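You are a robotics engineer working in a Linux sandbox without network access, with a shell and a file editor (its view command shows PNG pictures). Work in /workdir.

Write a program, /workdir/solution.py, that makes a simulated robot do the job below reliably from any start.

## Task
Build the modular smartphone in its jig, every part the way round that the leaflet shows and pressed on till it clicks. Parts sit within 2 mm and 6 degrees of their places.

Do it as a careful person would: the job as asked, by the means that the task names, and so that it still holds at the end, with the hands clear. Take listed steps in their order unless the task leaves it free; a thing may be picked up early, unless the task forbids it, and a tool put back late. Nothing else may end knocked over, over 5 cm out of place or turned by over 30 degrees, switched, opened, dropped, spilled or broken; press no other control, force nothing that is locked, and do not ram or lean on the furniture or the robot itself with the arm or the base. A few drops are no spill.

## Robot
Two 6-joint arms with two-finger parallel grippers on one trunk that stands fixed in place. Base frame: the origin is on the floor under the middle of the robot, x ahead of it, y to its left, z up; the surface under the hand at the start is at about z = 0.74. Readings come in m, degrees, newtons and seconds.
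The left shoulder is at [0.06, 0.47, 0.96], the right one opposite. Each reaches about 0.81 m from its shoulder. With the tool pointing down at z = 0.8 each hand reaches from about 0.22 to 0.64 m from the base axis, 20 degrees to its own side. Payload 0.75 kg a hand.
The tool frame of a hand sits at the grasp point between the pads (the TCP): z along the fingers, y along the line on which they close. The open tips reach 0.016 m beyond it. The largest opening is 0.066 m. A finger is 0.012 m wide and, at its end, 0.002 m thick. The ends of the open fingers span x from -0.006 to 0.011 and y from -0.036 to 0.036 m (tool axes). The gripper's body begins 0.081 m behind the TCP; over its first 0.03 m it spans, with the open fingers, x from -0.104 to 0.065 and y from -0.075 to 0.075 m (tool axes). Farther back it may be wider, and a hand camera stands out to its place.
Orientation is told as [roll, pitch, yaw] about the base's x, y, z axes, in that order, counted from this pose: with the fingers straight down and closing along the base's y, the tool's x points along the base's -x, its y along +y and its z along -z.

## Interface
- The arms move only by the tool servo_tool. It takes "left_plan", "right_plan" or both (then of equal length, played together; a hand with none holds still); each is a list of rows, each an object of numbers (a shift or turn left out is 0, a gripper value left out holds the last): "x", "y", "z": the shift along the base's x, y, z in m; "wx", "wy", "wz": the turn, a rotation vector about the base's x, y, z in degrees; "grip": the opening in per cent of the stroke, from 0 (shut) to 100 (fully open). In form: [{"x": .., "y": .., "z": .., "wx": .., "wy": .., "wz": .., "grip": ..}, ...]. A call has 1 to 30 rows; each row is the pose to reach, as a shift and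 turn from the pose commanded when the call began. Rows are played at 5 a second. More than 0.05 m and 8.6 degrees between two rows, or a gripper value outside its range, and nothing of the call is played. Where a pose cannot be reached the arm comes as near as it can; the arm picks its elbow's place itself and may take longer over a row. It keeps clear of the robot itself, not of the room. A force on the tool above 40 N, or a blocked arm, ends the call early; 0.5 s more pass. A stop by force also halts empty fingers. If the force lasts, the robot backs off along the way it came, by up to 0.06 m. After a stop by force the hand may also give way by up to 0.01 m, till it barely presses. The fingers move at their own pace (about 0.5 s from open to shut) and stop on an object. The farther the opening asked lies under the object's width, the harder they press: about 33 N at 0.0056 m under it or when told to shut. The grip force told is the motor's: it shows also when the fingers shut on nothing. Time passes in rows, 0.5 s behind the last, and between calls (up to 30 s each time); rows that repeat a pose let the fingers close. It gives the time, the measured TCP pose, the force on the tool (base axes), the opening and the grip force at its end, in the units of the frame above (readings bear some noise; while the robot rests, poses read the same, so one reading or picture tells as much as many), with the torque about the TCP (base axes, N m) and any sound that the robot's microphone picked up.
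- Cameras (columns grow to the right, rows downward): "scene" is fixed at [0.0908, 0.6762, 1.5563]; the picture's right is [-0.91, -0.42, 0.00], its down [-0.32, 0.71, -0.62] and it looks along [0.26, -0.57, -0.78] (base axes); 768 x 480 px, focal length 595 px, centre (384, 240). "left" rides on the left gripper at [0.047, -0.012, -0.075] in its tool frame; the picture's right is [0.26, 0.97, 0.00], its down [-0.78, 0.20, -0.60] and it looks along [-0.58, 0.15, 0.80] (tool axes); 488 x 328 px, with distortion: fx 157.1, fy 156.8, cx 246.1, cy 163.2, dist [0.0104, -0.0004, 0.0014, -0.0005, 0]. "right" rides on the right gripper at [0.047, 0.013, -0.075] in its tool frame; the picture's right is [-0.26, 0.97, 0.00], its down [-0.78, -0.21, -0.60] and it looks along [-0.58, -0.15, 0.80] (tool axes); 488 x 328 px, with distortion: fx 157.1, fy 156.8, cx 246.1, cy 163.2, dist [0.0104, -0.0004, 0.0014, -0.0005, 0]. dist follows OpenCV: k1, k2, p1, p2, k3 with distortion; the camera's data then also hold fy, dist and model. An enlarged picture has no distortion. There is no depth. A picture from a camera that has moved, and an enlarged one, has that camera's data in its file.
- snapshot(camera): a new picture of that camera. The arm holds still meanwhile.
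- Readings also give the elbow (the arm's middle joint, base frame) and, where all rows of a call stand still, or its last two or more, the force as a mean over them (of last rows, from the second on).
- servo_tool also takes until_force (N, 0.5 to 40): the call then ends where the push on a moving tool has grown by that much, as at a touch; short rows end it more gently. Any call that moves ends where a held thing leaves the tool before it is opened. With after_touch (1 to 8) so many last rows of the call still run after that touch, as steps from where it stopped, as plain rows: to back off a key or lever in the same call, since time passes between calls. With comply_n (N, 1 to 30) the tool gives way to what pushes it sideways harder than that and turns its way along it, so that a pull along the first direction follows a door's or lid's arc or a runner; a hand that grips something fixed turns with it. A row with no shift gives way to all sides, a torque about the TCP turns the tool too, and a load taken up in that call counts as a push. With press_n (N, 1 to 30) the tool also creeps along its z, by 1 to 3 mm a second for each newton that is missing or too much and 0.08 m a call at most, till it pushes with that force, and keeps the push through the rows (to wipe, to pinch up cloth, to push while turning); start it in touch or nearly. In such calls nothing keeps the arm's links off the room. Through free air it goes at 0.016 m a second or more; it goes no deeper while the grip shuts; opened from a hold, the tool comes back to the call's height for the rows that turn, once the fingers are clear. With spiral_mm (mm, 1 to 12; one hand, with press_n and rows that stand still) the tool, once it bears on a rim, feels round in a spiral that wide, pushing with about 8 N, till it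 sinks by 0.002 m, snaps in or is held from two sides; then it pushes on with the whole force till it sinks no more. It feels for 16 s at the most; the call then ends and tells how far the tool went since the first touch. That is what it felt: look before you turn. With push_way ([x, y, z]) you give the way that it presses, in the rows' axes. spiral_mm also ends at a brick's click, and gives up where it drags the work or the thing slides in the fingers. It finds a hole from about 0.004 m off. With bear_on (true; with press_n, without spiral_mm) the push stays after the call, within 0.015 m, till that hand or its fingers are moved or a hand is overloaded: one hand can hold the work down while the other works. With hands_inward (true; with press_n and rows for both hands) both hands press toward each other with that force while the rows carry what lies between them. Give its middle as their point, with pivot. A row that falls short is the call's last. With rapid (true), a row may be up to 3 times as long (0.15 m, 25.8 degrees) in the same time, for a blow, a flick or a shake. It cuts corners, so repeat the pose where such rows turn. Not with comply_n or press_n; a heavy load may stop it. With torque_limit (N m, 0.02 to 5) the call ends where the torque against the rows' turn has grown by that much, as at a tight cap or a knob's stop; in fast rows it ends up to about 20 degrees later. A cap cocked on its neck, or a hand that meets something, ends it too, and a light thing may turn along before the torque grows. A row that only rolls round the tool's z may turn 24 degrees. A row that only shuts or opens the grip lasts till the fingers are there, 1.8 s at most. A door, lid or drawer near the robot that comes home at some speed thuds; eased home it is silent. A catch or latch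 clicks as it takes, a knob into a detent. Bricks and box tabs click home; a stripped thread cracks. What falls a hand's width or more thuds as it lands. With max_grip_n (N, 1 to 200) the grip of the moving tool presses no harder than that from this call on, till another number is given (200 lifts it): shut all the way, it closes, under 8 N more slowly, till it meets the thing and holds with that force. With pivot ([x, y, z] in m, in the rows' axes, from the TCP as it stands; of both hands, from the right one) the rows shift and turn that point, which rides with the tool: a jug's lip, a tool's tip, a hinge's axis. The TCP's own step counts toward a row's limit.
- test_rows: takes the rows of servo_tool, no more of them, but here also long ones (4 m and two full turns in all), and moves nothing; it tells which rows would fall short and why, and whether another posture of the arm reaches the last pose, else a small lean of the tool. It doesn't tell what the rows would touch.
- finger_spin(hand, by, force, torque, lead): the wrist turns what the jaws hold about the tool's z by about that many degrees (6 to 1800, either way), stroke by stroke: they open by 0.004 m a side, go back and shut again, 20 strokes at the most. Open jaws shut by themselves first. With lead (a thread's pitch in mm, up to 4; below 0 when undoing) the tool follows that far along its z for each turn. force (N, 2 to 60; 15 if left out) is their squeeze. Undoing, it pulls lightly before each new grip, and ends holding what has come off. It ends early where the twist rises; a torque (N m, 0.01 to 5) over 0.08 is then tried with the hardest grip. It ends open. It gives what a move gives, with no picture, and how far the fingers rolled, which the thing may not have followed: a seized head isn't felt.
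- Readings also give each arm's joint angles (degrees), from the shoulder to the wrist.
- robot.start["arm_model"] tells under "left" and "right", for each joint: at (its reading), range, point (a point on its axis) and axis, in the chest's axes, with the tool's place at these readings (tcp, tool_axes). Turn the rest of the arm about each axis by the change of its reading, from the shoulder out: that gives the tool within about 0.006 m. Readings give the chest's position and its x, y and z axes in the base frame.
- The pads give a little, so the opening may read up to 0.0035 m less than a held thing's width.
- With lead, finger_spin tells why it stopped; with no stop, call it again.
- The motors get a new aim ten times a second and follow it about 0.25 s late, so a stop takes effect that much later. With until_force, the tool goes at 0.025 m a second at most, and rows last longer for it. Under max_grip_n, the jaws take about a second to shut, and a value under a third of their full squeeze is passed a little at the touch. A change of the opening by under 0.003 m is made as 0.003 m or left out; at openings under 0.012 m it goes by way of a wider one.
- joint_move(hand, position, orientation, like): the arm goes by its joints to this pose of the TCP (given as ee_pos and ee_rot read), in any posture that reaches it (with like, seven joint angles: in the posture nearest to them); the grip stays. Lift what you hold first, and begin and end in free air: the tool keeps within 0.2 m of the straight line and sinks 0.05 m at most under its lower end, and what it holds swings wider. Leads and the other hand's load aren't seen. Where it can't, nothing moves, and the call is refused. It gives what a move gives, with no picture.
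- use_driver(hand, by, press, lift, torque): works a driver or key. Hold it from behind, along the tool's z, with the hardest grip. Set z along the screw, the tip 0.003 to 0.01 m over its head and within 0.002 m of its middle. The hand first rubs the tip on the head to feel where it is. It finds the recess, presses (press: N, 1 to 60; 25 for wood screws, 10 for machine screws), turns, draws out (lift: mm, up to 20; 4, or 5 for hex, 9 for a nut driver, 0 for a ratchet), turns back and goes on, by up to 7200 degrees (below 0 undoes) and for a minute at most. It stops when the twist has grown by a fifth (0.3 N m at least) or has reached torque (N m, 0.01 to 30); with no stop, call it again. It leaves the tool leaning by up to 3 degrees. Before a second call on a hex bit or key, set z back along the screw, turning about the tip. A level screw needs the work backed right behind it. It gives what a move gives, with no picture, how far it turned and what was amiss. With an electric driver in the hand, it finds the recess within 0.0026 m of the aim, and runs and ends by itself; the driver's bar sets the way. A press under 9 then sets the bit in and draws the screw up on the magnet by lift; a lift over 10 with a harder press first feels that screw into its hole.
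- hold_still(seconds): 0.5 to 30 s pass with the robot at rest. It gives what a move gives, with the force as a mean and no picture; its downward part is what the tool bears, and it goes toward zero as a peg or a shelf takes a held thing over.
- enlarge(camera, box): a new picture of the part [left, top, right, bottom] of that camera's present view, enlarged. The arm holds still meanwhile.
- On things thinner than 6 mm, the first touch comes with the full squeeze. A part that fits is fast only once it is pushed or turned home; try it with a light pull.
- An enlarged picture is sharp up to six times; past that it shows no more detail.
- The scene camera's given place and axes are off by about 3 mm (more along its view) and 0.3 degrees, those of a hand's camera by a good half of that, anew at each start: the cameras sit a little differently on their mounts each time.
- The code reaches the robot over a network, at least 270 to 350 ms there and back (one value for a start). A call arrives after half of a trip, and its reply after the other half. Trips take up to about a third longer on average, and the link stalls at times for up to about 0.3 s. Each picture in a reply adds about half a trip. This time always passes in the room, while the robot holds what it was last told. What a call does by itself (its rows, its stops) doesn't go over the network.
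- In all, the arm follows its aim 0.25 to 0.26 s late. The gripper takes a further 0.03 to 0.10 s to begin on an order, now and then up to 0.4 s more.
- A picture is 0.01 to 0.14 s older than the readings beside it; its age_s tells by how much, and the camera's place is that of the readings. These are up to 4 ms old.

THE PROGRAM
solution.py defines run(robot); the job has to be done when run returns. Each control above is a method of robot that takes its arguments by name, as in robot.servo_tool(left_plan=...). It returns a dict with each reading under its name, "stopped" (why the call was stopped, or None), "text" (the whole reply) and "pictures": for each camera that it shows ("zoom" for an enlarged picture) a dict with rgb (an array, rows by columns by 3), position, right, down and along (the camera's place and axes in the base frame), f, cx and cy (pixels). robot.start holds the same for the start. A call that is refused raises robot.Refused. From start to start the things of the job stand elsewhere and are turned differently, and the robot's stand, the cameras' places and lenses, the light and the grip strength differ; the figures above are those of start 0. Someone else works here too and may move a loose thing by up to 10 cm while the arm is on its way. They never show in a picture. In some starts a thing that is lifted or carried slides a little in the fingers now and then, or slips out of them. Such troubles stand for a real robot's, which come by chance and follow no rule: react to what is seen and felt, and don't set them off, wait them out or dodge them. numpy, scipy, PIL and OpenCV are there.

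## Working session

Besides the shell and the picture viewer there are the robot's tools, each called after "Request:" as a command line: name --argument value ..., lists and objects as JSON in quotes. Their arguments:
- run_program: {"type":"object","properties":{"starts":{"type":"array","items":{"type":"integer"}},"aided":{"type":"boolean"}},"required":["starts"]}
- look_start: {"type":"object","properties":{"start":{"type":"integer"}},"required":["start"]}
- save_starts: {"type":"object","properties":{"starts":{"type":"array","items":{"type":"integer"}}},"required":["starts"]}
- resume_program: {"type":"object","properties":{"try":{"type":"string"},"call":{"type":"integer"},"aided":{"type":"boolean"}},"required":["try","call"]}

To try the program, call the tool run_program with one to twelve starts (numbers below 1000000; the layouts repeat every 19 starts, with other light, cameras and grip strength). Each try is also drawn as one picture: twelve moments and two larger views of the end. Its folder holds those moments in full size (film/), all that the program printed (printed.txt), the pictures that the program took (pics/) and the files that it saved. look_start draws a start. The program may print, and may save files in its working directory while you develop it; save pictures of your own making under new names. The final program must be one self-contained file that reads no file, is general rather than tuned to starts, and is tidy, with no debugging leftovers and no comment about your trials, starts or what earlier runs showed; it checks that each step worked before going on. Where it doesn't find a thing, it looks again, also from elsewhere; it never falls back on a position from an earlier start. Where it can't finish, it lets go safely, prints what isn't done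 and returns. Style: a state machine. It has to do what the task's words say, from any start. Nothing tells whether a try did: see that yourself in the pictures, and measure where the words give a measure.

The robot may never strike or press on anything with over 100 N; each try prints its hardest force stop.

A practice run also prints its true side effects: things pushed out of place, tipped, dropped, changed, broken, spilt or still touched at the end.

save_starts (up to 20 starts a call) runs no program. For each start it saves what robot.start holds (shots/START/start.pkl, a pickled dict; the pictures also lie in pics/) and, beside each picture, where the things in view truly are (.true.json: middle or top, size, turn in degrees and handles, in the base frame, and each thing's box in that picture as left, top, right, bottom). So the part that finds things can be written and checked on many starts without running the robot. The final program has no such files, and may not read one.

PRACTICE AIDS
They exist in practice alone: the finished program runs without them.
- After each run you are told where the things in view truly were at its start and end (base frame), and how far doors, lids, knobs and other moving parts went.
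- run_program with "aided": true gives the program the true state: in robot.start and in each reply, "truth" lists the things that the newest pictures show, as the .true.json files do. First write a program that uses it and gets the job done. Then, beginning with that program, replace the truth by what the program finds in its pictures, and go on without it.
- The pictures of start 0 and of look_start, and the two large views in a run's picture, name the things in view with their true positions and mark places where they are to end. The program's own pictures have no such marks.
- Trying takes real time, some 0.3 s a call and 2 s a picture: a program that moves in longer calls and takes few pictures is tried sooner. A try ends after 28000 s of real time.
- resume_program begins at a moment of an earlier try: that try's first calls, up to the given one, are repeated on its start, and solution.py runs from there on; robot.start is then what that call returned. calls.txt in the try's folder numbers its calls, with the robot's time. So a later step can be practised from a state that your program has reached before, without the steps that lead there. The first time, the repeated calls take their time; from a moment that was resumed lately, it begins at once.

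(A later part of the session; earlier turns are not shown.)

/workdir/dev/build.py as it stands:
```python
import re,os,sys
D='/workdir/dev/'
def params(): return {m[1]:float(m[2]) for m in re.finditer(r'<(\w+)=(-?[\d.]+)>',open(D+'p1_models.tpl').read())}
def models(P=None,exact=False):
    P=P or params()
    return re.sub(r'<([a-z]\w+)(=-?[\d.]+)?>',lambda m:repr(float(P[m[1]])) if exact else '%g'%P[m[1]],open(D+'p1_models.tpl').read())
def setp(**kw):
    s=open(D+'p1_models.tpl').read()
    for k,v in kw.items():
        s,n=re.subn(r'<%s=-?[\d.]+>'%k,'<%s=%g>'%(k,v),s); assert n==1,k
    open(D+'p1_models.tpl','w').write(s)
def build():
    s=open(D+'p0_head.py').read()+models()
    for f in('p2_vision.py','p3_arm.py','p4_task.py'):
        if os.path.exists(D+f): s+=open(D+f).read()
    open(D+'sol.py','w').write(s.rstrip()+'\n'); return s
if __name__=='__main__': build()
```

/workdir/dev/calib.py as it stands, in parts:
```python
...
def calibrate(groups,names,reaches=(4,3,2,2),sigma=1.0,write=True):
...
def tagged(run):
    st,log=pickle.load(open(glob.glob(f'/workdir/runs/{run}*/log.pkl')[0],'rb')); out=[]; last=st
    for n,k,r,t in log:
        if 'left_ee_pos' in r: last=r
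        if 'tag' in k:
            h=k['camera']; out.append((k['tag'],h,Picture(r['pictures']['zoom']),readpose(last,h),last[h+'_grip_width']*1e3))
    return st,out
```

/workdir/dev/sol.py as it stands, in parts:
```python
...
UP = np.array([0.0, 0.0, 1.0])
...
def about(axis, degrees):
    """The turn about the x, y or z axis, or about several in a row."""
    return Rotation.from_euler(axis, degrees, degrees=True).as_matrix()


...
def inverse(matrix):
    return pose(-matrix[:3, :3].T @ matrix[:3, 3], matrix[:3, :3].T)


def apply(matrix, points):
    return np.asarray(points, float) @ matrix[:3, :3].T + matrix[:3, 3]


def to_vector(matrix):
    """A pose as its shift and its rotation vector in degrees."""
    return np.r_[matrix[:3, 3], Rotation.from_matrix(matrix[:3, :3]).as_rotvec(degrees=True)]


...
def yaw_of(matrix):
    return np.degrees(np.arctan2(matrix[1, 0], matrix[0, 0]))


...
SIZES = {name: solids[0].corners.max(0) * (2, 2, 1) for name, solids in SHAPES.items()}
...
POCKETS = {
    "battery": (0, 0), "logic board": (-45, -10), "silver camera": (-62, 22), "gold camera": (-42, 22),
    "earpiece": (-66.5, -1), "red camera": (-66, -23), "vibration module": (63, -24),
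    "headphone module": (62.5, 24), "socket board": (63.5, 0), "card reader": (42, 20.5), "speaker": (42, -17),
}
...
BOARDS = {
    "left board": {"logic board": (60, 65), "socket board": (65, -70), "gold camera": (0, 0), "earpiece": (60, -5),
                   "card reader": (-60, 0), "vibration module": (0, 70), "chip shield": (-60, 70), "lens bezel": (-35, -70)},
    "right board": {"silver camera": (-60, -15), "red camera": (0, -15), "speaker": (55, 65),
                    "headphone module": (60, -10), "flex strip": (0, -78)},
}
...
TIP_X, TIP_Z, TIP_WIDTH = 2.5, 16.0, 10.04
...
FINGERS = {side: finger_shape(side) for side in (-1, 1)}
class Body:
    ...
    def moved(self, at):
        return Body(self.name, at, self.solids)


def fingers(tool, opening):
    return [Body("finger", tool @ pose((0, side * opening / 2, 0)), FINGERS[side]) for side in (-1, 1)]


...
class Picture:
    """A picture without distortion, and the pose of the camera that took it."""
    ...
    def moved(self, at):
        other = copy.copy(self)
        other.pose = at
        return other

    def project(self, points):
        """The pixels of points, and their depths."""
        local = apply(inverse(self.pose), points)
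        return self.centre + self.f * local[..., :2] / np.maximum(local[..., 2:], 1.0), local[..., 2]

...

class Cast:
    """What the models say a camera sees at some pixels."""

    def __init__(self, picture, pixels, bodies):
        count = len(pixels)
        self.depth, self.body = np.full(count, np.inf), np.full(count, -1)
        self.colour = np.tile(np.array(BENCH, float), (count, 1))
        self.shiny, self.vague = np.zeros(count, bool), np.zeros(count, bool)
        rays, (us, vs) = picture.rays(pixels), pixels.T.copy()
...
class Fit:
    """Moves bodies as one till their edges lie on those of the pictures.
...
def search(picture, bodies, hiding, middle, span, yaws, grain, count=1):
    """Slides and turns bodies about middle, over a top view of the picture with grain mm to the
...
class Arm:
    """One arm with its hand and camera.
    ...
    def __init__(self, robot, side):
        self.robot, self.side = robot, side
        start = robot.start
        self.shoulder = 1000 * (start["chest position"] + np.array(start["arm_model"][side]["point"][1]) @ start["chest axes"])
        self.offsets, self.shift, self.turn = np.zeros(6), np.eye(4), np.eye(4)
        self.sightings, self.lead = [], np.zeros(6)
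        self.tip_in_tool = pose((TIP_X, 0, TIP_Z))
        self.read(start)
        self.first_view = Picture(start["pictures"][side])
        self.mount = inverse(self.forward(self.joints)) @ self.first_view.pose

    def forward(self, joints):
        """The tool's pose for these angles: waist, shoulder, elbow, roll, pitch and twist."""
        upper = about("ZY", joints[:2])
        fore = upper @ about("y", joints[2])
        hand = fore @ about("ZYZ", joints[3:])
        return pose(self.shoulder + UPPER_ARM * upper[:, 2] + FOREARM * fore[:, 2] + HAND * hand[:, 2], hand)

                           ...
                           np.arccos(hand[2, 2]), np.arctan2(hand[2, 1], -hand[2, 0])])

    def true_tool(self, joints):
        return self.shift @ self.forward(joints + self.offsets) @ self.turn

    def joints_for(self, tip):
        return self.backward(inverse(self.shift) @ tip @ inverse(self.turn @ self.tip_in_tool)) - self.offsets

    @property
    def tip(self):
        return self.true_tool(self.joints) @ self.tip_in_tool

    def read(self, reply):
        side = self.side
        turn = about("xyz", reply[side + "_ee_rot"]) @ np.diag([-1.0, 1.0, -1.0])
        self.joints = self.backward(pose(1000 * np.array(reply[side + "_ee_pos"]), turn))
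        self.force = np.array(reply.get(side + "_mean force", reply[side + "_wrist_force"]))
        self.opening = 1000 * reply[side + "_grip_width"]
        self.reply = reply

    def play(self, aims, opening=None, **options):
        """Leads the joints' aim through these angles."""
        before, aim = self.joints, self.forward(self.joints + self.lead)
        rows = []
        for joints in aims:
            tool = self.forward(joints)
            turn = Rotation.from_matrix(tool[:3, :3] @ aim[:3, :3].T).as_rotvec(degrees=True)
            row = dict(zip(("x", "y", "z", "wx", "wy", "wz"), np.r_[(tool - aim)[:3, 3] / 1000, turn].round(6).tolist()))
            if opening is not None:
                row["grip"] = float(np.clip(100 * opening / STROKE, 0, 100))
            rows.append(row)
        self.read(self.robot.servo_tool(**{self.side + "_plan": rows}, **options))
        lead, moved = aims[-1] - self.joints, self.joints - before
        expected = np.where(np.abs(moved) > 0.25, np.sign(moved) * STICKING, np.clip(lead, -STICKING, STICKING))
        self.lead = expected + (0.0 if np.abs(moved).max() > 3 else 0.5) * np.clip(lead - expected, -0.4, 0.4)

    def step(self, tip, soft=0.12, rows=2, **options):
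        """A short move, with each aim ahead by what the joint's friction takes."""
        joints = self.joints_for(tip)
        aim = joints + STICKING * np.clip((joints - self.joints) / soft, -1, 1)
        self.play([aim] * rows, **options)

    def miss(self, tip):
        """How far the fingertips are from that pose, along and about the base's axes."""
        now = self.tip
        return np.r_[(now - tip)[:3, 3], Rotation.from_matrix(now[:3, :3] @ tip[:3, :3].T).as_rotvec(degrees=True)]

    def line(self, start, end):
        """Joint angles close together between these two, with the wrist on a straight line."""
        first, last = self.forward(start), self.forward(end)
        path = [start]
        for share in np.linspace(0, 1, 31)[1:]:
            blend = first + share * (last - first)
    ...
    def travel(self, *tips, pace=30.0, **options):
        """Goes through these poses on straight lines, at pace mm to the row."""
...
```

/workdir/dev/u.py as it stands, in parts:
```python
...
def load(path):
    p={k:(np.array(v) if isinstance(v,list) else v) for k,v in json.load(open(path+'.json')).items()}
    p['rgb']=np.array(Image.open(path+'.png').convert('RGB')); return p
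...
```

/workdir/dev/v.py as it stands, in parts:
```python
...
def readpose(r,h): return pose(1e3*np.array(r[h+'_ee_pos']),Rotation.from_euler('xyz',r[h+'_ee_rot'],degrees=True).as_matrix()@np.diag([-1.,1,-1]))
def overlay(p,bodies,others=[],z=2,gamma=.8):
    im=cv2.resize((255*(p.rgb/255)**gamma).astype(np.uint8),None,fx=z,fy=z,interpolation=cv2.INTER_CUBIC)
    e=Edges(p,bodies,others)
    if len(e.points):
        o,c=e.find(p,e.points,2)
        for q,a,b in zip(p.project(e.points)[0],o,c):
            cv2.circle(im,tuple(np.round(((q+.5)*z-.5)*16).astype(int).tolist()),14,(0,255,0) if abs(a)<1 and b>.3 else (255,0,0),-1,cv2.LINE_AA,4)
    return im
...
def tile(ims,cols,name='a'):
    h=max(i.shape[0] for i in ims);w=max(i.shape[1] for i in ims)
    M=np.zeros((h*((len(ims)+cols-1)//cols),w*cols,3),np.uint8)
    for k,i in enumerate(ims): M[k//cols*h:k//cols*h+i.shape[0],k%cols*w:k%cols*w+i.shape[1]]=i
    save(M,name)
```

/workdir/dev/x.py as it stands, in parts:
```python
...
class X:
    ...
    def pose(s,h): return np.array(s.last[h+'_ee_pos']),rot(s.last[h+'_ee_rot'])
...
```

View /workdir/tmp/a.png

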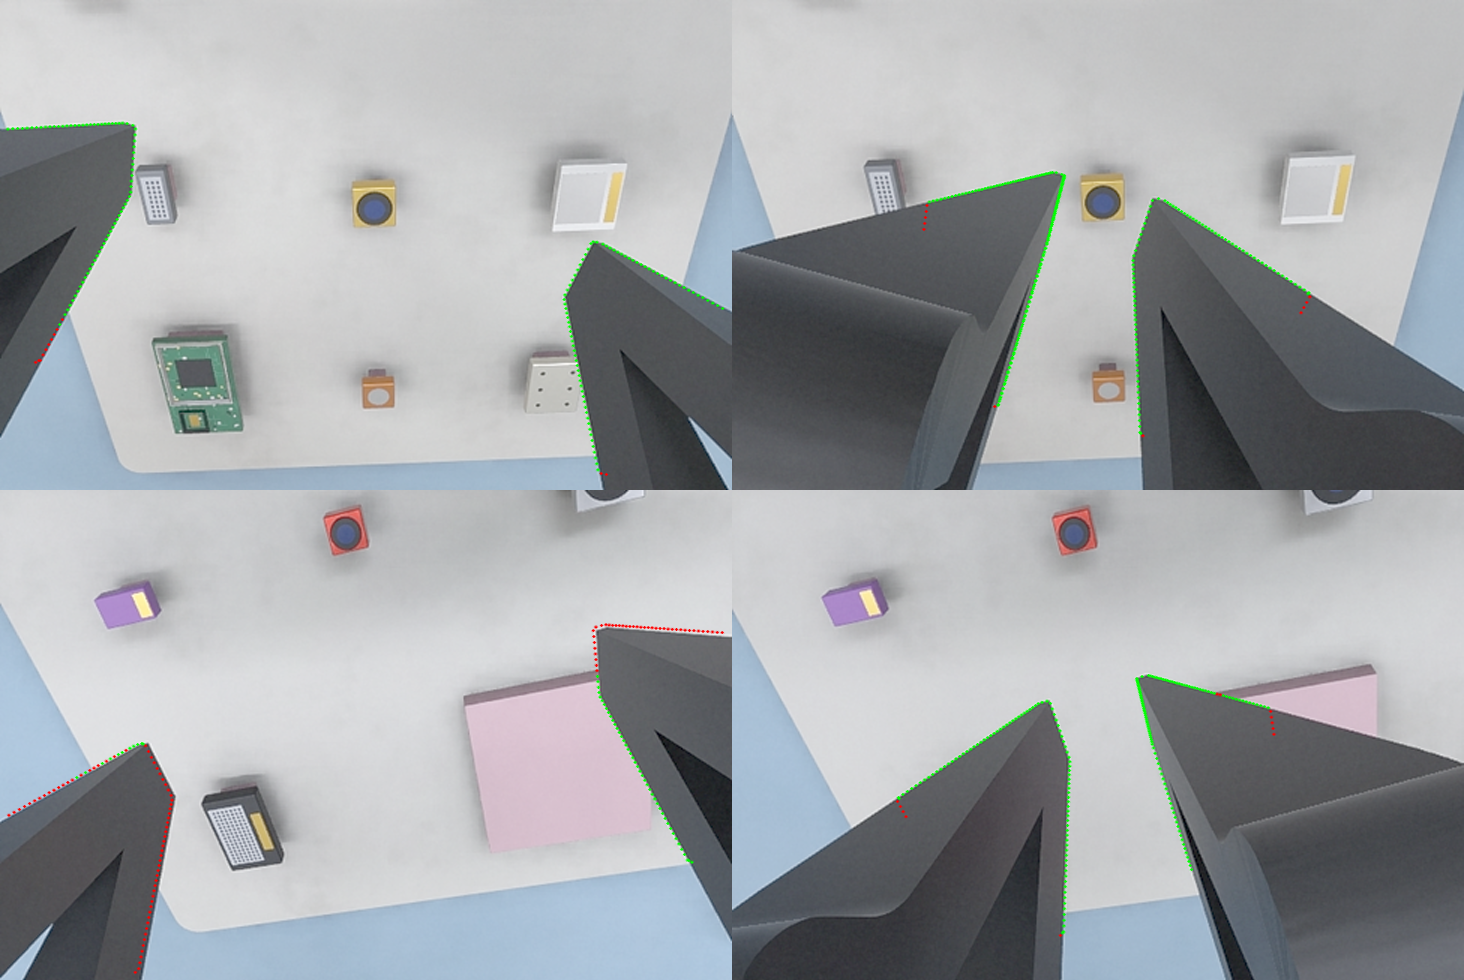

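```bash
cd /workdir && cat runs/007_start3/pics/006_zoom.json; echo; cat runs/007_start3/pics/000_left.json; echo; cat > tmp/t3.py <<'E'
import sys; sys.path.insert(0,'dev')
from calib import *
np.set_printoptions(precision=4)
st,log=pickle.load(open('runs/007_start3/log.pkl','rb')); last=st
print({k:v for k,v in st['pictures']['left'].items() if k!='rgb'})
M={h:inverse(readpose(st,h))@Picture(st['pictures'][h]).pose for h in('left','right')}
for n,k,r,t in log:
    if 'left_ee_pos' in r: last=r
    if n=='enlarge' and k['camera']!='scene' and k['tag'] in('finger','gold camera','slim black battery'):
        h=k['camera'];p=Picture(r['pictures']['zoom']); b=np.array(k['box'])
        print(h,k['tag'][:6],b.round(1),round(p.f,2),p.centre,to_vector(inverse(M[h])@inverse(readpose(last,h))@p.pose), 'left_ee_pos' in r)
print({k:v for k,v in r.items() if k!='pictures'})
E
python tmp/t3.py
```

```text
{"position": [0.4016, 0.3578, 0.8604], "right": [-0.4834, 0.8753, -0.0022], "down": [0.7004, 0.3882, 0.5989], "along": [0.5252, 0.288, -0.8008], "f": 706.2, "cx": 244.1, "cy": 376.2, "age_s": 0.104}
{"position": [0.2667, 0.1536, 1.1445], "right": [-0.252, 0.9675, 0.0218], "down": [0.7864, 0.1916, 0.5873], "along": [0.564, 0.1651, -0.8091], "f": 157.1, "cx": 246.1, "cy": 163.2, "fy": 156.8, "dist": [0.0104, -0.0004, 0.0014, -0.0005, 0], "model": "radial", "age_s": 0.08}
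{'position': array([0.2667, 0.1536, 1.1445]), 'right': array([-0.252 ,  0.9675,  0.0218]), 'down': array([0.7864, 0.1916, 0.5873]), 'along': array([ 0.564 ,  0.1651, -0.8091]), 'f': 157.1, 'cx': 246.1, 'cy': 163.2, 'fy': 156.8, 'dist': array([ 0.0104, -0.0004,  0.0014, -0.0005,  0.    ]), 'model': 'radial', 'age_s': 0.08}
left gold c [191.8  79.6 300.2 152.4] 706.2 [243.6 375.7] [0.5194 0.5335 0.0256 0.0135 0.0591 0.0615] False
left gold c [ 58.3   0.  433.7 252.3] 204.8 [243.2 211.2] [0.4688 0.6043 0.0748 0.0034 0.0539 0.0545] False
left gold c [191.8  79.6 300.2 152.4] 706.2 [243.6 375.7] [-0.9962  0.4279  0.1015 -0.1737 -0.0255 -0.0208] False
left gold c [ 58.3   0.  433.7 252.3] 204.8 [243.2 211.2] [-1.0836  0.3896  0.0714 -0.1661 -0.0302 -0.0237] False
left finger [164.7  85.3 327.3 194.7] 469.8 [243.5 232.6] [ 0.4847  0.0388 -0.287  -0.0171  0.0325  0.0106] False
left finger [164.7  85.3 327.3 194.7] 469.8 [243.5 232.6] [ 0.2359  0.166  -0.2429  0.0612  0.0424  0.0332] False
left finger [164.7  85.3 327.3 194.7] 469.8 [243.5 232.6] [ 0.296   0.381  -0.3159 -0.0206  0.0419  0.0464] False
left finger [164.7  85.3 327.3 194.7] 469.8 [243.5 232.6] [ 0.2394  0.1043 -0.1587  0.0239  0.0547 -0.0252] False
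left finger [164.7  85.3 327.3 194.7] 469.8 [243.5 232.6] [ 0.4276  0.1947  0.1339  0.0677  0.0245 -0.0006] False
left finger [164.7  85.3 327.3 194.7] 469.8 [243.5 232.6] [ 0.4558  0.4128 -0.1283  0.0434  0.0482 -0.0119] False
right slim b [148.4  50.4 343.6 181.6] 392.1 [243.4 281. ] [-0.2649 -0.1316 -0.0203  0.0202  0.0259 -0.0456] False
right slim b [ 58.3   0.  433.7 252.3] 204.8 [243.2 211.2] [-0.258  -0.2138 -0.0768  0.0202  0.0243 -0.0432] False
right slim b [148.4  50.4 343.6 181.6] 392.1 [243.4 281. ] [ 1.0091 -0.3428 -0.3883 -0.068  -0.1042 -0.1171] False
right slim b [ 58.3   0.  433.7 252.3] 204.8 [243.2 211.2] [ 1.0091 -0.3428 -0.3883 -0.068  -0.0991 -0.1182] False
right finger [164.7  85.3 327.3 194.7] 469.8 [243.5 232.6] [ 0.4316  0.1682  0.1949  0.0121  0.0198 -0.0658] False
right finger [164.7  85.3 327.3 194.7] 469.8 [243.5 232.6] [-0.115  -0.1797 -0.0243 -0.035   0.0163 -0.0432] False
right finger [164.7  85.3 327.3 194.7] 469.8 [243.5 232.6] [-0.096   0.1384 -0.0424  0.0627  0.0436 -0.0579] False
right finger [164.7  85.3 327.3 194.7] 469.8 [243.5 232.6] [-0.1607  0.1148 -0.0586  0.0194 -0.0012 -0.0117] False
right finger [164.7  85.3 327.3 194.7] 469.8 [243.5 232.6] [-0.1867  0.0363 -0.1149  0.0183  0.0117 -0.0112] False
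right finger [164.7  85.3 327.3 194.7] 469.8 [243.5 232.6] [ 0.266   0.0267 -0.0718  0.047   0.0055 -0.0007] False
{'stopped': None, 'text': '5.00 times; it has an f, cx and cy of its own', '5.00 times; it has an f, cx and cy of its own': '', 'truth': [{'name': 'slim black battery', 'centre': [0.3, -0.275, 0.743], 'size': [0.056, 0.06, 0.006], 'yaw': -71.0, 'tilt': 0, 'foot_top_z': [0.74, 0.745]}, {'name': 'green logic board', 'centre': [0.445, 0.375, 0.754], 'size': [0.024, 0.04, 0.005], 'yaw': -75.0, 'tilt': 0, 'foot_top_z': [0.752, 0.757]}, {'name': 'blue socket board', 'centre': [0.316, 0.336, 0.755], 'size': [0.015, 0.028, 0.006], 'yaw': -75.0, 'tilt': 0, 'foot_top_z': [0.752, 0.758]}, {'name': 'large silver camera', 'centre': [0.319, -0.009, 0.755], 'size': [0.015, 0.015, 0.007], 'yaw': -86.0, 'tilt': 0, 'foot_top_z': [0.752, 0.759]}, {'name': 'gold camera', 'centre': [0.366, 0.416, 0.755], 'size': [0.012, 0.012, 0.006], 'yaw': -75.0, 'tilt': 0, 'foot_top_z': [0.752, 0.758]}, {'name': 'small red camera', 'centre': [0.323, -0.069, 0.755], 'size': [0.009, 0.009, 0.006], 'yaw': -86.0, 'tilt': 0, 'foot_top_z': [0.752, 0.758]}, {'name': 'grey earpiece', 'centre': [0.377, 0.357, 0.754], 'size': [0.008, 0.016, 0.005], 'yaw': -75.0, 'tilt': 0, 'foot_top_z': [0.752, 0.757]}, {'name': 'black speaker box', 'centre': [0.407, -0.118, 0.755], 'size': [0.018, 0.028, 0.006], 'yaw': -86.0, 'tilt': 0, 'foot_top_z': [0.752, 0.757]}, {'name': 'white card reader', 'centre': [0.351, 0.474, 0.754], 'size': [0.018, 0.02, 0.004], 'yaw': -75.0, 'tilt': 0, 'foot_top_z': [0.752, 0.756]}, {'name': 'purple headphone module', 'centre': [0.333, -0.129, 0.755], 'size': [0.014, 0.008, 0.006], 'yaw': -86.0, 'tilt': 0, 'foot_top_z': [0.752, 0.757]}, {'name': 'chip shield', 'centre': [0.419, 0.492, 0.754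], 'size': [0.018, 0.022, 0.004], 'yaw': -75.0, 'tilt': 0, 'foot_top_z': [0.752, 0.756]}, {'name': 'amber flex strip', 'centre': [0.261, -0.074, 0.755], 'size': [0.107, 0.007, 0.006], 'yaw': -86.0, 'tilt': 0, 'foot_top_z': [0.752, 0.758]}, {'name': 'orange back shell', 'centre': [0.3, 0.146, 0.751], 'size': [0.152, 0.072, 0.022], 'yaw': -73.0, 'tilt': 0, 'foot_top_z': [0.74, 0.762]}, {'name': 'black lens bezel', 'centre': [0.29, 0.432, 0.754], 'size': [0.04, 0.02, 0.004], 'yaw': -75.0, 'tilt': 0, 'foot_top_z': [0.752, 0.756]}, {'name': 'small blue plug', 'centre': [0.268, -0.52, 0.744], 'size': [0.013, 0.008, 0.042], 'yaw': 0.0, 'tilt': 90, 'foot_top_z': [0.74, 0.748]}, {'name': 'large yellow plug', 'centre': [0.318, -0.521, 0.744], 'size': [0.017, 0.009, 0.049], 'yaw': 0.0, 'tilt': 90, 'foot_top_z': [0.74, 0.749]}]}
```

```bash
cd /workdir && cat > tmp/t3.py <<'E'
import sys; sys.path.insert(0,'dev')
from calib import *
import x as XX
np.set_printoptions(precision=2)
st,log=pickle.load(open('runs/007_start3/log.pkl','rb')); last=st
M={h:inverse(readpose(st,h))@Picture(st['pictures'][h]).pose for h in('left','right')}
seen=None
for n,k,r,t in log:
    if 'left_ee_pos' in r: last=r
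    if n=='enlarge' and k['camera']=='left' and last is not seen:
        seen=last
        h=k['camera'];p=Picture(r['pictures']['zoom']); T=readpose(last,h); C=p.pose@inverse(M[h])
        j=np.array(last[h+'_joint angles'])
        print(k['tag'][:6].ljust(7),last[h+'_ee_rot'],'tool',to_vector(inverse(T)@C),'base',(C-T)[:3,3])
E
python tmp/t3.py; cat runs/008_start3/solution.py; ls runs/008_start3
```

```text
green   [-0.2, -0.3, 14.1] tool [ 0.02  0.49 -0.19 -0.08  0.06  0.01] base [-0.14  0.47  0.19]
green   [1.0, -0.9, 105.4] tool [-0.72 -1.08 -0.24  0.02 -0.19 -0.03] base [0.86 0.98 0.23]
blue s  [-0.2, 1.6, 15.7] tool [-0.33  0.23 -0.06 -0.1   0.07  0.01] base [0.26 0.31 0.05]
blue s  [-0.1, -1.7, 104.2] tool [-1.17 -0.65 -0.38  0.02 -0.12 -0.02] base [0.34 1.28 0.41]
gold c  [-0.3, 1.7, 15.6] tool [-0.25  0.71 -0.29 -0.08  0.03  0.01] base [0.06 0.75 0.27]
gold c  [0.4, -1.3, 104.3] tool [-0.88 -0.84 -0.32 -0.01 -0.18 -0.  ] base [0.6  1.05 0.33]
grey e  [-0.4, 1.3, 16.1] tool [-0.28  0.33 -0.24 -0.11 -0.04 -0.01] base [0.19 0.4  0.24]
grey e  [0.4, -1.6, 104.0] tool [-0.88 -0.92 -0.47  0.   -0.18  0.03] base [0.68 1.07 0.49]
white   [-0.5, 1.6, 15.3] tool [-0.22  0.5  -0.36  0.   -0.03  0.01] base [0.09 0.55 0.35]
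white   [1.0, -1.4, 104.8] tool [-0.93 -0.92 -0.55 -0.04 -0.17 -0.04] base [0.66 1.13 0.56]
copper  [-0.7, 1.3, 16.0] tool [ 0.13  0.48 -0.19 -0.    0.04 -0.05] base [-0.25  0.43  0.19]
copper  [0.5, -1.0, 104.1] tool [-0.74 -0.74 -0.27  0.   -0.15 -0.02] base [0.54 0.89 0.27]
chip s  [-0.7, 1.5, 15.2] tool [-0.37  0.24 -0.21 -0.06 -0.02  0.01] base [0.29 0.33 0.19]
chip s  [1.5, -1.7, 104.7] tool [-1.23 -0.57 -0.37 -0.04 -0.13 -0.02] base [0.25 1.33 0.4 ]
black   [-1.4, 1.0, 15.7] tool [-0.16  0.3  -0.28 -0.1  -0.03 -0.01] base [0.07 0.34 0.27]
black   [-0.1, -0.7, 104.2] tool [-1.22 -0.72 -0.18 -0.04 -0.14  0.03] base [0.4  1.36 0.19]
orange  [0.8, 0.5, 18.0] tool [-0.36  0.28 -0.42 -0.1  -0.03 -0.06] base [0.26 0.38 0.43]
orange  [-0.5, -2.0, 106.2] tool [-0.82 -0.79 -0.69 -0.02 -0.14  0.01] base [0.53 0.98 0.72]
finger  [-0.3, 2.9, 0.1] tool [ 0.25  0.49 -0.27 -0.04 -0.01 -0.01] base [-0.24  0.49  0.28]
finger  [-0.4, 2.7, 0.0] tool [ 0.17  0.27 -0.24 -0.04  0.07  0.  ] base [-0.16  0.27  0.25]
finger  [-0.5, 2.7, -0.1] tool [-0.05  0.39 -0.5  -0.06 -0.    0.01] base [0.07 0.39 0.49]
finger  [-0.3, 2.6, -0.3] tool [ 0.12  0.3  -0.17 -0.02  0.03 -0.05] base [-0.11  0.3   0.17]
finger  [-0.4, 2.3, -0.2] tool [-0.02  0.49  0.05 -0.    0.07 -0.02] base [ 0.02  0.49 -0.05]
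finger  [-0.3, 2.8, -0.2] tool [-0.06  0.56 -0.31 -0.02  0.05 -0.04] base [0.07 0.56 0.31]
import sys; sys.path.insert(0,'/workdir/dev')
from x import *
def run(robot):
    x=X(robot)
    try: body(x,robot)
    finally: x.save()
def body(x,robot):
    C={h:[x.pose(h)[0],R0.copy()] for h in('left','right')}
    def send(qs,tag):
        k={}
        for h,seq in qs.items():
            p0,Rr=C[h]; rows=[]
            for q in seq:
                p,R=fk(h,q); rows.append(dict(zip(['x','y','z','wx','wy','wz'],map(float,[*(p-p0),*Rot.from_matrix(R@Rr.T).as_rotvec(degrees=True)]))))
            C[h]=[p,R]; k[h+'_plan']=rows
        r=x.call('servo_tool',**k); x.log[-1][1].update(tag=tag,cmd={h:s[-1] for h,s in qs.items()}); return r
    for site,(pl,pr) in enumerate((([.42,.14,.86],[.3,-.25,.86]),([.33,.45,.86],[.42,-.02,.86]))):
        Q={'left':ik('left',np.array(pl),R0),'right':ik('right',np.array(pr),R0)}
        r=send({h:[ik(h,*C[h])+(Q[h]-ik(h,*C[h]))*a for a in np.linspace(0,1,20)[1:]] for h in Q},'go')
        for j in range(6):
            for A in (3,):
                amps=[a*(-1)**i for i,a in enumerate(np.linspace(1.6,0,27))]
                r=send({h:[Q[h]+np.radians(a)*np.array([.5,1,1,.5,.6,.7]) for a in amps+[0,0,0]] for h in Q},'dither')
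            for a in [.3,.6,.9,1.2,1.5,1.8,1.5,1.2,.9,.6,.3,0,-.3,-.6,-.9,-1.2,-1.5,-1.8]:
                r=send({h:[Q[h]+np.radians(a)*np.eye(6)[j]]*3 for h in Q},(site,j,a))
    print(r['text'])
calls.txt
film
film.png
log.pkl
pics
printed.txt
solution.py
```

```bash
cd /workdir
cat > tmp/c1.py <<'E'
import sys; sys.path.insert(0,'dev')
from calib import *
st,V=tagged('007')
groups=[]
for h in('left','right'):
    views=[]
    Ms=[inverse(readpose(s,h))@Picture(s['pictures'][h]).pose for s in [pickle.load(open(f'shots/{i}/start.pkl','rb')) for i in range(19)]]
    vs=np.array([to_vector(m) for m in Ms]); print(h,vs.mean(0),vs.std(0),vs[3])
    M=Ms[3]
    for tag,hh,p,tool,w in V:
        if tag=='finger' and hh==h and w>10:
            views.append((p.moved(M),[('f%d'%s,pose((0,s*w/2,0))) for s in(-1,1)],[]))
    G=dict(views=views,frame=pose((0,0,16)),doubt=[3,3,3,.1,.0001,.1],M=np.eye(4))
    G['M']=Fit([(p,[Body(k,T,FINGERS[int(k[1:])]) for k,T in bs],[]) for p,bs,_ in views],G['frame'],G['doubt'],(16,10,6)).motion
    groups.append(G)
S=calibrate(groups,'tipw fi0 fo0 fz0 fx0 fb1 fi1 fi2 fo1 ff2'.split(),(8,8,6,4,3,2,2),sigma=2)
ims=[]
for G in groups:
    print(to_vector(inverse(G['frame'])@G['M']@G['frame']))
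    for p,bs,_ in G['views']:
        B=[Body(k,G['M']@T,S[k]) for k,T in bs]
        f=Fit([(p,B,[])],G['M']@G['frame'],[3,3,3,.001,.001,.001],(4,2)); print('   ',f.motion[:3,3],f.score,f.doubt)
    for p,bs,_ in G['views'][::3]: ims.append(overlay(p,[Body(k,G['M']@T,S[k]) for k,T in bs],z=1.5,gamma=.55))
tile(ims,2)
E
python -c "
import sys; sys.path.insert(0,'dev'); import build; build.setp(fz1=16)"; python tmp/c1.py
```

```text
left [ 47.35 -12.47 -75.26 -31.16 -23.98  72.45] [0.58 0.56 0.18 0.06 0.07 0.06] [ 47.04 -11.95 -75.09 -31.15 -23.91  72.48]
right [ 47.09  12.64 -76.08 -25.68 -33.37 100.8 ] [0.58 0.54 0.17 0.07 0.07 0.05] [ 46.36  12.18 -76.09 -25.64 -33.28 100.84]
reach 8 score 0.716 min 0.699
reach 8 score 0.949 min 0.945
reach 6 score 0.954 min 0.951
reach 4 score 0.956 min 0.954
reach 3 score 0.956 min 0.954
reach 2 score 0.957 min 0.955
reach 2 score 0.955 min 0.952
tipw 10.02>10.14(0.09), fi0 -0.08>-0.06(0.02), fo0 1.47>1.79(0.15), fz0 15.61>15.89(0.19), fx0 7.39>7.36(0.08), fb1 -11.39>-12.46(0.11), fi1 2.58>2.66(0.03), fi2 1.68>1.58(0.04), fo1 13.99>14.10(0.12), ff2 13.77>12.90(0.06)
[ 1.09 -0.14  1.18  0.13  0.    0.17]
    [-0.02  0.01  0.13] 0.9695121951219512 [0.03 0.02 0.09 0.   0.   0.  ]
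    [-0.04  0.01  0.14] 0.9552238805970149 [0.04 0.02 0.12 0.   0.   0.  ]
    [-0.09  0.02  0.21] 0.9256198335345965 [0.07 0.03 0.2  0.   0.   0.  ]
    [ 0.05 -0.04 -0.19] 0.9644444444444444 [0.13 0.04 0.34 0.   0.   0.  ]
[-2.01  0.57  1.2  -0.08  0.   -0.22]
    [-0.02 -0.02  0.1 ] 0.9817073170731707 [0.03 0.02 0.09 0.   0.   0.  ]
    [-0.04 -0.    0.12] 0.9390279370258947 [0.04 0.02 0.12 0.   0.   0.  ]
    [-0.06  0.    0.15] 0.9461579049463503 [0.08 0.03 0.21 0.   0.   0.  ]
    [-0.12 -0.    0.24] 0.96484375 [0.14 0.03 0.35 0.   0.   0.  ]
```

```bash
cd /workdir && python - <<'E'
import pickle,json,numpy as np
st=pickle.load(open('shots/3/start.pkl','rb'))
print(json.dumps(st['arm_model']['left']))
import sys; sys.path.insert(0,'dev')
from v import *
class R: start=st
for s in('left','right'):
    a=Arm(R,s); print(a.joints,st[s+'_joint angles'])
print(st['text'])
LL=pickle.load(open('tmp/layouts.pkl','rb'))
for s,T in LL.items():
    print(s,*['%s (%d,%d,%d)'%(n[:5],*T[n][:2,3],yaw_of(T[n])) if n in T else n+' ?' for n in('jig','left board','right board','battery','back shell')])
E
```

```text
{"at": [50.2, 7.85, 0.0, 78.43, 0.06, 95.04, 49.94], "range": [[-175.0, 175.0], [-104.0, 70.0], [0.0, 0.0], [2.0, 178.0], [-175.0, 175.0], [-105.0, 126.0], [-175.0, 175.0]], "point": [[0.06, 0.47, -0.048], [0.06, 0.47, 0.0], [0.06, 0.47, 0.0], [0.124, 0.3932, 0.2891], [0.2518, 0.2399, 0.302], [0.3156, 0.1632, 0.3085], [0.314, 0.165, 0.2038]], "axis": [[0.0, 0.0, -1.0], [0.7682, 0.6402, 0.0], [0.0, 0.0, 0.0], [0.7682, 0.6402, 0.0], [-0.6388, 0.7666, -0.0649], [0.7683, 0.6401, -0.001], [0.0156, -0.0171, 0.9997]], "slides": [false, false, false, false, false, false, false], "tcp": [0.3126, 0.1666, 0.1088], "tool_axes": [[-0.9999, 0.0036, 0.0149], [0.0038, 0.9998, 0.0171],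 [-0.0148, 0.0171, -0.9997]]}
[-50.21  19.06  67.25  -0.05  95.04 -50.  ] [50.2, 7.9, 0.0, 78.4, 0.1, 95.0, 49.9]
[60.32 25.81 56.28  0.06 99.21 60.02] [60.3, 14.6, 0.0, 67.5, 0.1, 99.3, 60.0]
time: 0.0
left_ee_pos: [0.3126, 0.1667, 1.0689]
left_ee_rot: [1.0, 0.9, -0.2]
left_wrist_force: [-0.5, -0.3, -0.1]
left_wrist_torque: [0.0, 0.01, -0.01]
left_grip_width: 0.066
left_grasp_force: 0.2
left_joint angles: [50.2, 7.9, 0.0, 78.4, 0.1, 95.0, 49.9]
left_elbow: [0.124, 0.3931, 1.2489]
right_ee_pos: [0.2707, -0.1, 1.0771]
right_ee_rot: [-1.1, 0.7, 0.3]
right_wrist_force: [-0.4, -1.4, 0.1]
right_wrist_torque: [-0.02, 0.0, -0.01]
right_grip_width: 0.066
right_grasp_force: 0.0
right_joint angles: [60.3, 14.6, 0.0, 67.5, 0.1, 99.3, 60.0]
right_elbow: [0.1259, -0.354, 1.2349]
chest position: [0.0001, -0.0, 0.9601]
chest axes: [[1.0, -0.0002, 0.0], [0.0002, 1.0, 0.0], [0.0, 0.0, 1.0]]
0 jig (473,140,-89) left  (438,416,-80) right (377,-115,-91) batte (421,-32,-166) back  (344,163,-102)
1 jig (473,240,-89) left  (453,516,-71) right (373,11,-88) batte (397,-167,169) back  (322,262,-83)
2 jig (373,240,-89) left  (320,513,-114) right (297,0,-82) batte (403,24,-23) back  (237,221,112)
3 jig (423,140,-89) left  (366,416,-75) right (338,-68,-85) batte (300,-275,-71) back  (300,146,-73)
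4 jig (473,190,-89) left  (404,459,-72) right (463,-60,-91) batte (578,306,-172) back  (327,182,-112)
5 jig (423,240,-89) left  (429,440,-93) right (338,41,-93) batte (485,-179,-124) back  (250,267,-92)
6 jig (423,40,-89) left  (345,303,-99) right (400,-206,-94) batte (505,-199,10) back  (321,24,-82)
7 jig (473,40,-89) left  (377,263,-87) right (438,-202,-112) batte (541,-216,72) back  (360,62,-94)
8 jig (523,40,-89) left  (513,283,-85) right (476,-172,-92) batte (577,-361,75) back  (376,34,-111)
9 jig (423,140,-89) left  (399,422,-57) right (370,-74,-101) batte (497,1,34) back  (307,144,-102)
10 jig (423,240,-89) left  (368,487,-93) right (337,8,-90) batte (293,-106,101) back  (270,251,-94)
11 jig (473,190,-89) left  (384,459,-82) right (438,-64,-83) batte (387,-200,-70) back  (322,235,-109)
12 jig (423,140,-89) left  (373,381,-114) right (369,-85,-76) batte (605,-91,28) back  (287,134,-95)
13 jig (423,40,-89) left  (403,322,-83) right (374,-186,-87) batte (277,-368,92) back  (267,33,-103)
14 jig (473,90,-89) left  (465,314,-101) right (405,-183,-83) batte (500,-155,58) back  (346,61,-99)
15 jig (373,140,-89) left  (314,363,-87) right (353,-106,-83) batte (409,-233,116) back  (235,110,-109)
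16 jig (473,240,-89) left  (448,470,-77) right (450,-18,-79) batte (581,-128,-115) back  (311,228,-103)
17 jig (423,90,-89) left  (411,339,-79) right (381,-185,-92) batte (468,-167,68) back  (266,56,106)
18 jig (373,240,-89) left  (314,473,-88) right (332,0,-85) batte (551,-51,-119) back  (224,236,76)
```

```bash
cd /workdir && python - <<'E'
s=open('dev/p3_arm.py').read()
s=s.replace('''        self.offsets, self.shift, self.turn = np.zeros(6), np.eye(4), np.eye(4)
        self.sightings, self.lead = [], np.zeros(6)
''','''        self.offsets, self.shift, self.turn = np.zeros(6), np.eye(4), np.eye(4)
        self.displacement, self.doubt = np.zeros(3), np.diag([1.5, 1.5, 1.5, 3, 3, 3, 5, 5, 5]) ** 2
        self.sightings, self.lead, self.held = 0, np.zeros(6), None
''')
s=s.replace('''    def read(self, reply):''','''    @property
    def view(self):
        return self.first_view.moved(self.true_tool(self.joints) @ self.mount)

    def bodies(self):
        """The fingers, and what they hold."""
        tool = self.true_tool(self.joints)
        return fingers(tool, self.opening) + ([self.held.moved(self.tip @ self.held.pose)] if self.held else [])

    def photo(self, points):
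        return enlarge(self.robot, self.side, self.view, points)

    def learn(self, tool):
        """Takes in where a picture shows the tool to be."""
        def miss(errors):
            return to_vector(inverse(tool) @ pose(errors[6:]) @ self.forward(self.joints + errors[:6]))
        errors = before = np.r_[self.offsets, self.displacement]
        for _ in range(3):
            slopes = np.transpose([miss(errors + step) - miss(errors - step) for step in 0.5 * np.eye(9)])
            gain = self.doubt @ slopes.T @ np.linalg.inv(slopes @ self.doubt @ slopes.T + np.diag([2, 2, 1, 0.3, 0.3, 0.5]) ** 2)
            errors = before - gain @ (miss(errors) + slopes @ (before - errors))
        self.doubt = self.doubt - gain @ slopes @ self.doubt + 0.001 * np.eye(9)
        self.offsets, self.displacement = errors[:6], errors[6:]
        model = self.forward(self.joints + self.offsets)
        self.shift, self.turn = pose((tool - model)[:3, 3]), pose(turn=model[:3, :3].T @ tool[:3, :3])
        self.sightings += 1

    def calibrate(self):
        """Finds the open fingertips in the camera's picture."""
        tool = self.true_tool(self.joints)
        picture = self.photo(apply(tool, [(x, y, TIP_Z) for x in (-12, 12) for y in (-42, 42)]))
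        fit = Fit([(picture, self.bodies(), [])], self.tip, (3, 3, 3, 0.05, 0.05, 0.05), (20, 12, 6, 3, 2))
        if fit.score > 0.6:
            self.mount = inverse(fit.motion @ tool) @ picture.pose
        return fit.score > 0.6

    def read(self, reply):''')
open('dev/p3_arm.py','w').write(s)
s=open('dev/p2_vision.py').read()
s=s.replace('''class Cast:''','''def enlarge(robot, camera, view, points):
    """An enlarged picture of the part of a camera's view that holds these points."""
    pixels = np.clip(view.project(points)[0], 0, view.size)
    low, high = pixels.min(0), pixels.max(0)
    size = view.size * np.clip(np.max((high - low) / view.size), 1 / 6, 0.99)
    corner = np.clip((low + high - size) / 2, 0.1, view.size - size - 0.1)
    reply = robot.enlarge(camera=camera, box=np.r_[corner, corner + size].tolist())
    return Picture(reply["pictures"]["zoom"]).moved(view.pose)


class Cast:''')
open('dev/p2_vision.py','w').write(s)
E
cat > dev/dbg.py <<'E'
"""development harness: logs calls and fits"""
import sys; sys.path.insert(0,'/workdir/dev')
import numpy as np, pickle, os, time, cv2, traceback
np.set_printoptions(precision=2,suppress=True,linewidth=200)
from PIL import Image
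class Logged:
    def __init__(s,robot): s._r=robot; s.start=robot.start; s.Refused=robot.Refused; s.log=[]; s.n=0
    def __getattr__(s,name):
        f=getattr(s._r,name)
        def call(**k):
            s.n+=1; r=f(**k)
            s.log.append((s.n,name,k,{a:b for a,b in r.items() if a not in('pictures',)}))
            return r
        return call
FITS=[]
def patch(sol,robot):
    init=sol.Fit.__init__
    def new(self,views,frame,doubt,*a,**k):
        init(self,views,frame,doubt,*a,**k)
        lite=[]
        for p,b,o in views:
            q=p.moved(p.pose); q.rgb=p.rgb.astype(np.uint8)
            lite.append((q,[(x.name,x.pose,x.solids is sol.FINGERS[1]) for x in b],[(x.name,x.pose,x.solids is sol.FINGERS[1]) for x in o]))
        FITS.append(dict(n=robot.n,views=lite,frame=frame,doubt=doubt,a=a,k=k,motion=self.motion,score=self.score,count=self.count,found=self.found))
        d=sol.to_vector(sol.inverse(frame)@self.motion@frame)
        print('   fit#%d @%d'%(len(FITS)-1,robot.n),[x.name for x in views[0][1]][:2],'score %.2f n %d'%(self.score,self.count),d,'sd',self.doubt[:3],file=LOG)
    sol.Fit.__init__=new
LOG=sys.stdout
def harness(robot,sol,body,quiet=False):
    global LOG
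    if quiet: LOG=open('log.txt','w')
    r=Logged(robot); patch(sol,r)
    try: body(r)
    finally:
        LOG.flush()
        pickle.dump((robot.start,r.log),open('log.pkl','wb')); pickle.dump(FITS,open('fits.pkl','wb'))
E
cat > tmp/fv.py <<'E'
# usage: fv.py run cols zoom fitnumbers...
import sys; sys.path.insert(0,'/workdir/dev')
from v import *
def fits(run): return pickle.load(open(glob.glob(f'/workdir/runs/{run}*/fits.pkl')[0],'rb'))
def bodies(l): return [Body(n,T,FINGERS[1 if f else -1] if n=='finger' else None) for n,T,f in l]
def views(F):
    out=[]
    for p,b,o in F['views']:
        q=p.moved(p.pose); q.rgb=p.rgb.astype(np.float32); out.append((q,bodies(b),bodies(o)))
    return out
if __name__=='__main__':
    FF=fits(sys.argv[1]); ims=[]
    for i in sys.argv[4:]:
        F=FF[int(i)]
        for p,b,o in views(F):
            im=overlay(p,[x.moved(F['motion']@x.pose) for x in b],o,z=float(sys.argv[3])*488/p.size[0])
            cv2.putText(im,'%s @%d %.2f'%(i,F['n'],F['score']),(4,16),0,.55,(255,0,255),2); ims.append(im)
    tile(ims,int(sys.argv[2]))
E
cat > solution.py <<'E'
import sys; sys.path.insert(0,'/workdir/dev')
import dbg, sol, pickle
from sol import *
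def run(robot): dbg.harness(robot,sol,body)
DOWN=np.diag([-1.,1,-1])
def around(p,r): return p+r*np.array(list(itertools.product((-1,1),(-1,1),(0,))))
def body(robot):
    T=pickle.load(open('/workdir/tmp/layouts.pkl','rb'))[3]
    W={n:Body(n,p) for n,p in T.items()}
    L,R=Arm(robot,'left'),Arm(robot,'right'); a=L
    R.travel(pose((300,-420,1000),DOWN))
    def say(tag,tip=None):
        r=a.reply; print(robot.n,tag,'t %.1f'%r['time'],'' if tip is None else a.miss(tip),'F',a.force,'open %.1f'%a.opening,r['left_grasp_force'],r['stopped'],'|',[l for l in r['text'].split('\n') if not l.startswith(('left_','right_','chest','time'))])
    def register(names,span=90,coarse=False):
        pic=a.photo(around(a.tip[:3,3]*(1,1,0)+(0,0,750),span)); B=[W[n] for n in names]; hide=a.bodies()
        M=np.eye(4)
        if coarse:
            sc,M=search(pic,B,hide,B[0].pose[:3,3],40,range(-10,11,4),1.5)[0]; print('search',sc)
        fit=Fit([(pic,[b.moved(M@b.pose) for b in B],hide)],M@B[0].pose if coarse else a.tip,(10,10,10,4,4,4) if coarse else (3,3,2,.5,.5,.7),(16,10,6,4,2) if coarse else (8,4,2))
        if fit.score>.4: a.learn(inverse(fit.motion@M)@a.true_tool(a.joints))
        print('   offsets',a.offsets,a.displacement,'left over',a.shift[:3,3]-a.displacement,to_vector(a.turn)[3:])
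    def settle(tip,tol,tries=25):
        for i in range(tries):
            a.step(tip,rows=3); m=a.miss(tip)
            if np.all(np.abs(m[[0,1,2,5]])<tol): break
        say('settled %d'%(i+1),tip)
    up=lambda tip,d: pose(d*UP)@tip
    jig=W['jig'].pose
    a.travel(pose(jig[:3,3]+80*UP,DOWN)); print(a.calibrate()); register(['jig'],130,True)
    a.travel(pose(jig[:3,3]+(30,0,40),about('z',90)@DOWN)); register(['jig'],110,True)
    seated=[]
    for name,ax,h in (('gold camera',90,1.5),('logic board',0,.8),('earpiece',90,1.5)):
        part=W[name]; width=SIZES[name][1 if ax==90 else 0]
        grip=pose((0,0,h),about('z',ax+90)@DOWN)
        tip=part.pose@grip
        a.travel(up(a.tip,40),up(tip,50),up(tip,20),opening=width+14)
        left=['left board']+[n for n in BOARDS['left board'] if n not in seated]
        register(left,110,not seated)
        for i in range(2):
            pic=a.photo(around(part.pose[:3,3],max(SIZES[name][:2])*.6+4))
            fit=Fit([(pic,[part],a.bodies())],part.pose,(2,2,.3,.01,.01,3),(16,8,4,2)); part.pose=fit.motion@part.pose
            tip=part.pose@grip
            if i==0: settle(up(tip,8),(1.5,1.5,1.5,1.5))
        settle(tip,(.8,.8,.5,1))
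        a.play([a.joints+a.lead]*3,opening=width-6); say('closed',tip)
        a.held=Body(name,inverse(a.tip)@part.pose); print('held',to_vector(a.held.pose@grip))
        a.travel(up(tip,10),up(tip,30)); say('lifted')
        def held():
            B=a.bodies(); pic=a.photo(around(B[2].pose[:3,3],max(SIZES[name][:2])*.6+4))
            fit=Fit([(pic,B[2:],B[:2])],B[2].pose,(2,2,1,3,3,3),(16,8,4,2)); a.held.pose=inverse(a.tip)@fit.motion@B[2].pose
            print('held',to_vector(a.held.pose@grip))
        held()
        seat=jig@pose((*POCKETS[name],0))
        goal=lambda: seat@inverse(a.held.pose)
        a.travel(up(goal(),50),up(goal(),15)); register(['jig']+seated,80); held()
        settle(up(goal(),6),(1,1,1,1)); register(['jig']+seated,35)
        settle(up(goal(),4.5),(.45,.45,1,1))
        a.play([a.joints+a.lead]*4,press_n=4); say('down',goal()); register(['jig']+seated,35); held(); say('now',goal())
        a.play([a.joints+a.lead]*3,opening=width+3); say('opened',goal())
        a.held=None; a.travel(up(a.tip,15)); 
        def seen():
            pic=a.photo(around(seat[:3,3],max(SIZES[name][:2])*.6+14))
            fit=Fit([(pic,[W['jig']]+[W[n] for n in seated],a.bodies()+[Body(name,seat)])],a.tip,(1,1,1,.2,.2,.2),(8,4,2)); a.learn(inverse(fit.motion)@a.true_tool(a.joints))
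            fit=Fit([(pic.moved(a.view.pose),[Body(name,seat)],a.bodies()+[W['jig']])],seat,(.5,.5,2,4,4,2),(12,8,4,2))
        seen()
        top=seat@pose((0,0,SIZES[name][2]),about('z',ax+90)@DOWN)
        a.travel(up(top,6),opening=0); settle(up(top,4),(1,1,1,2))
        for n in (4,12,20,28):
            a.play([a.joints+a.lead]*5,press_n=n); say('press %d'%n,top)
        a.travel(up(top,20),opening=40); say('clear'); seen()
        part.pose=seat; seated.append(name)
E
python dev/build.py; cat shots/3/pics/000_left.true.json | head -c 300
```

```text
{"time_s": 0.0, "things": [{"name": "slim black battery", "centre": [0.3, -0.275, 0.743], "size": [0.056, 0.06, 0.006], "yaw": -71.0, "tilt": 0, "foot_top_z": [0.74, 0.745], "box": [-6, -5, 16, -1]}, {"name": "green logic board", "centre": [0.445, 0.375, 0.754], "size": [0.024, 0.04, 0.005], "yaw": 
```

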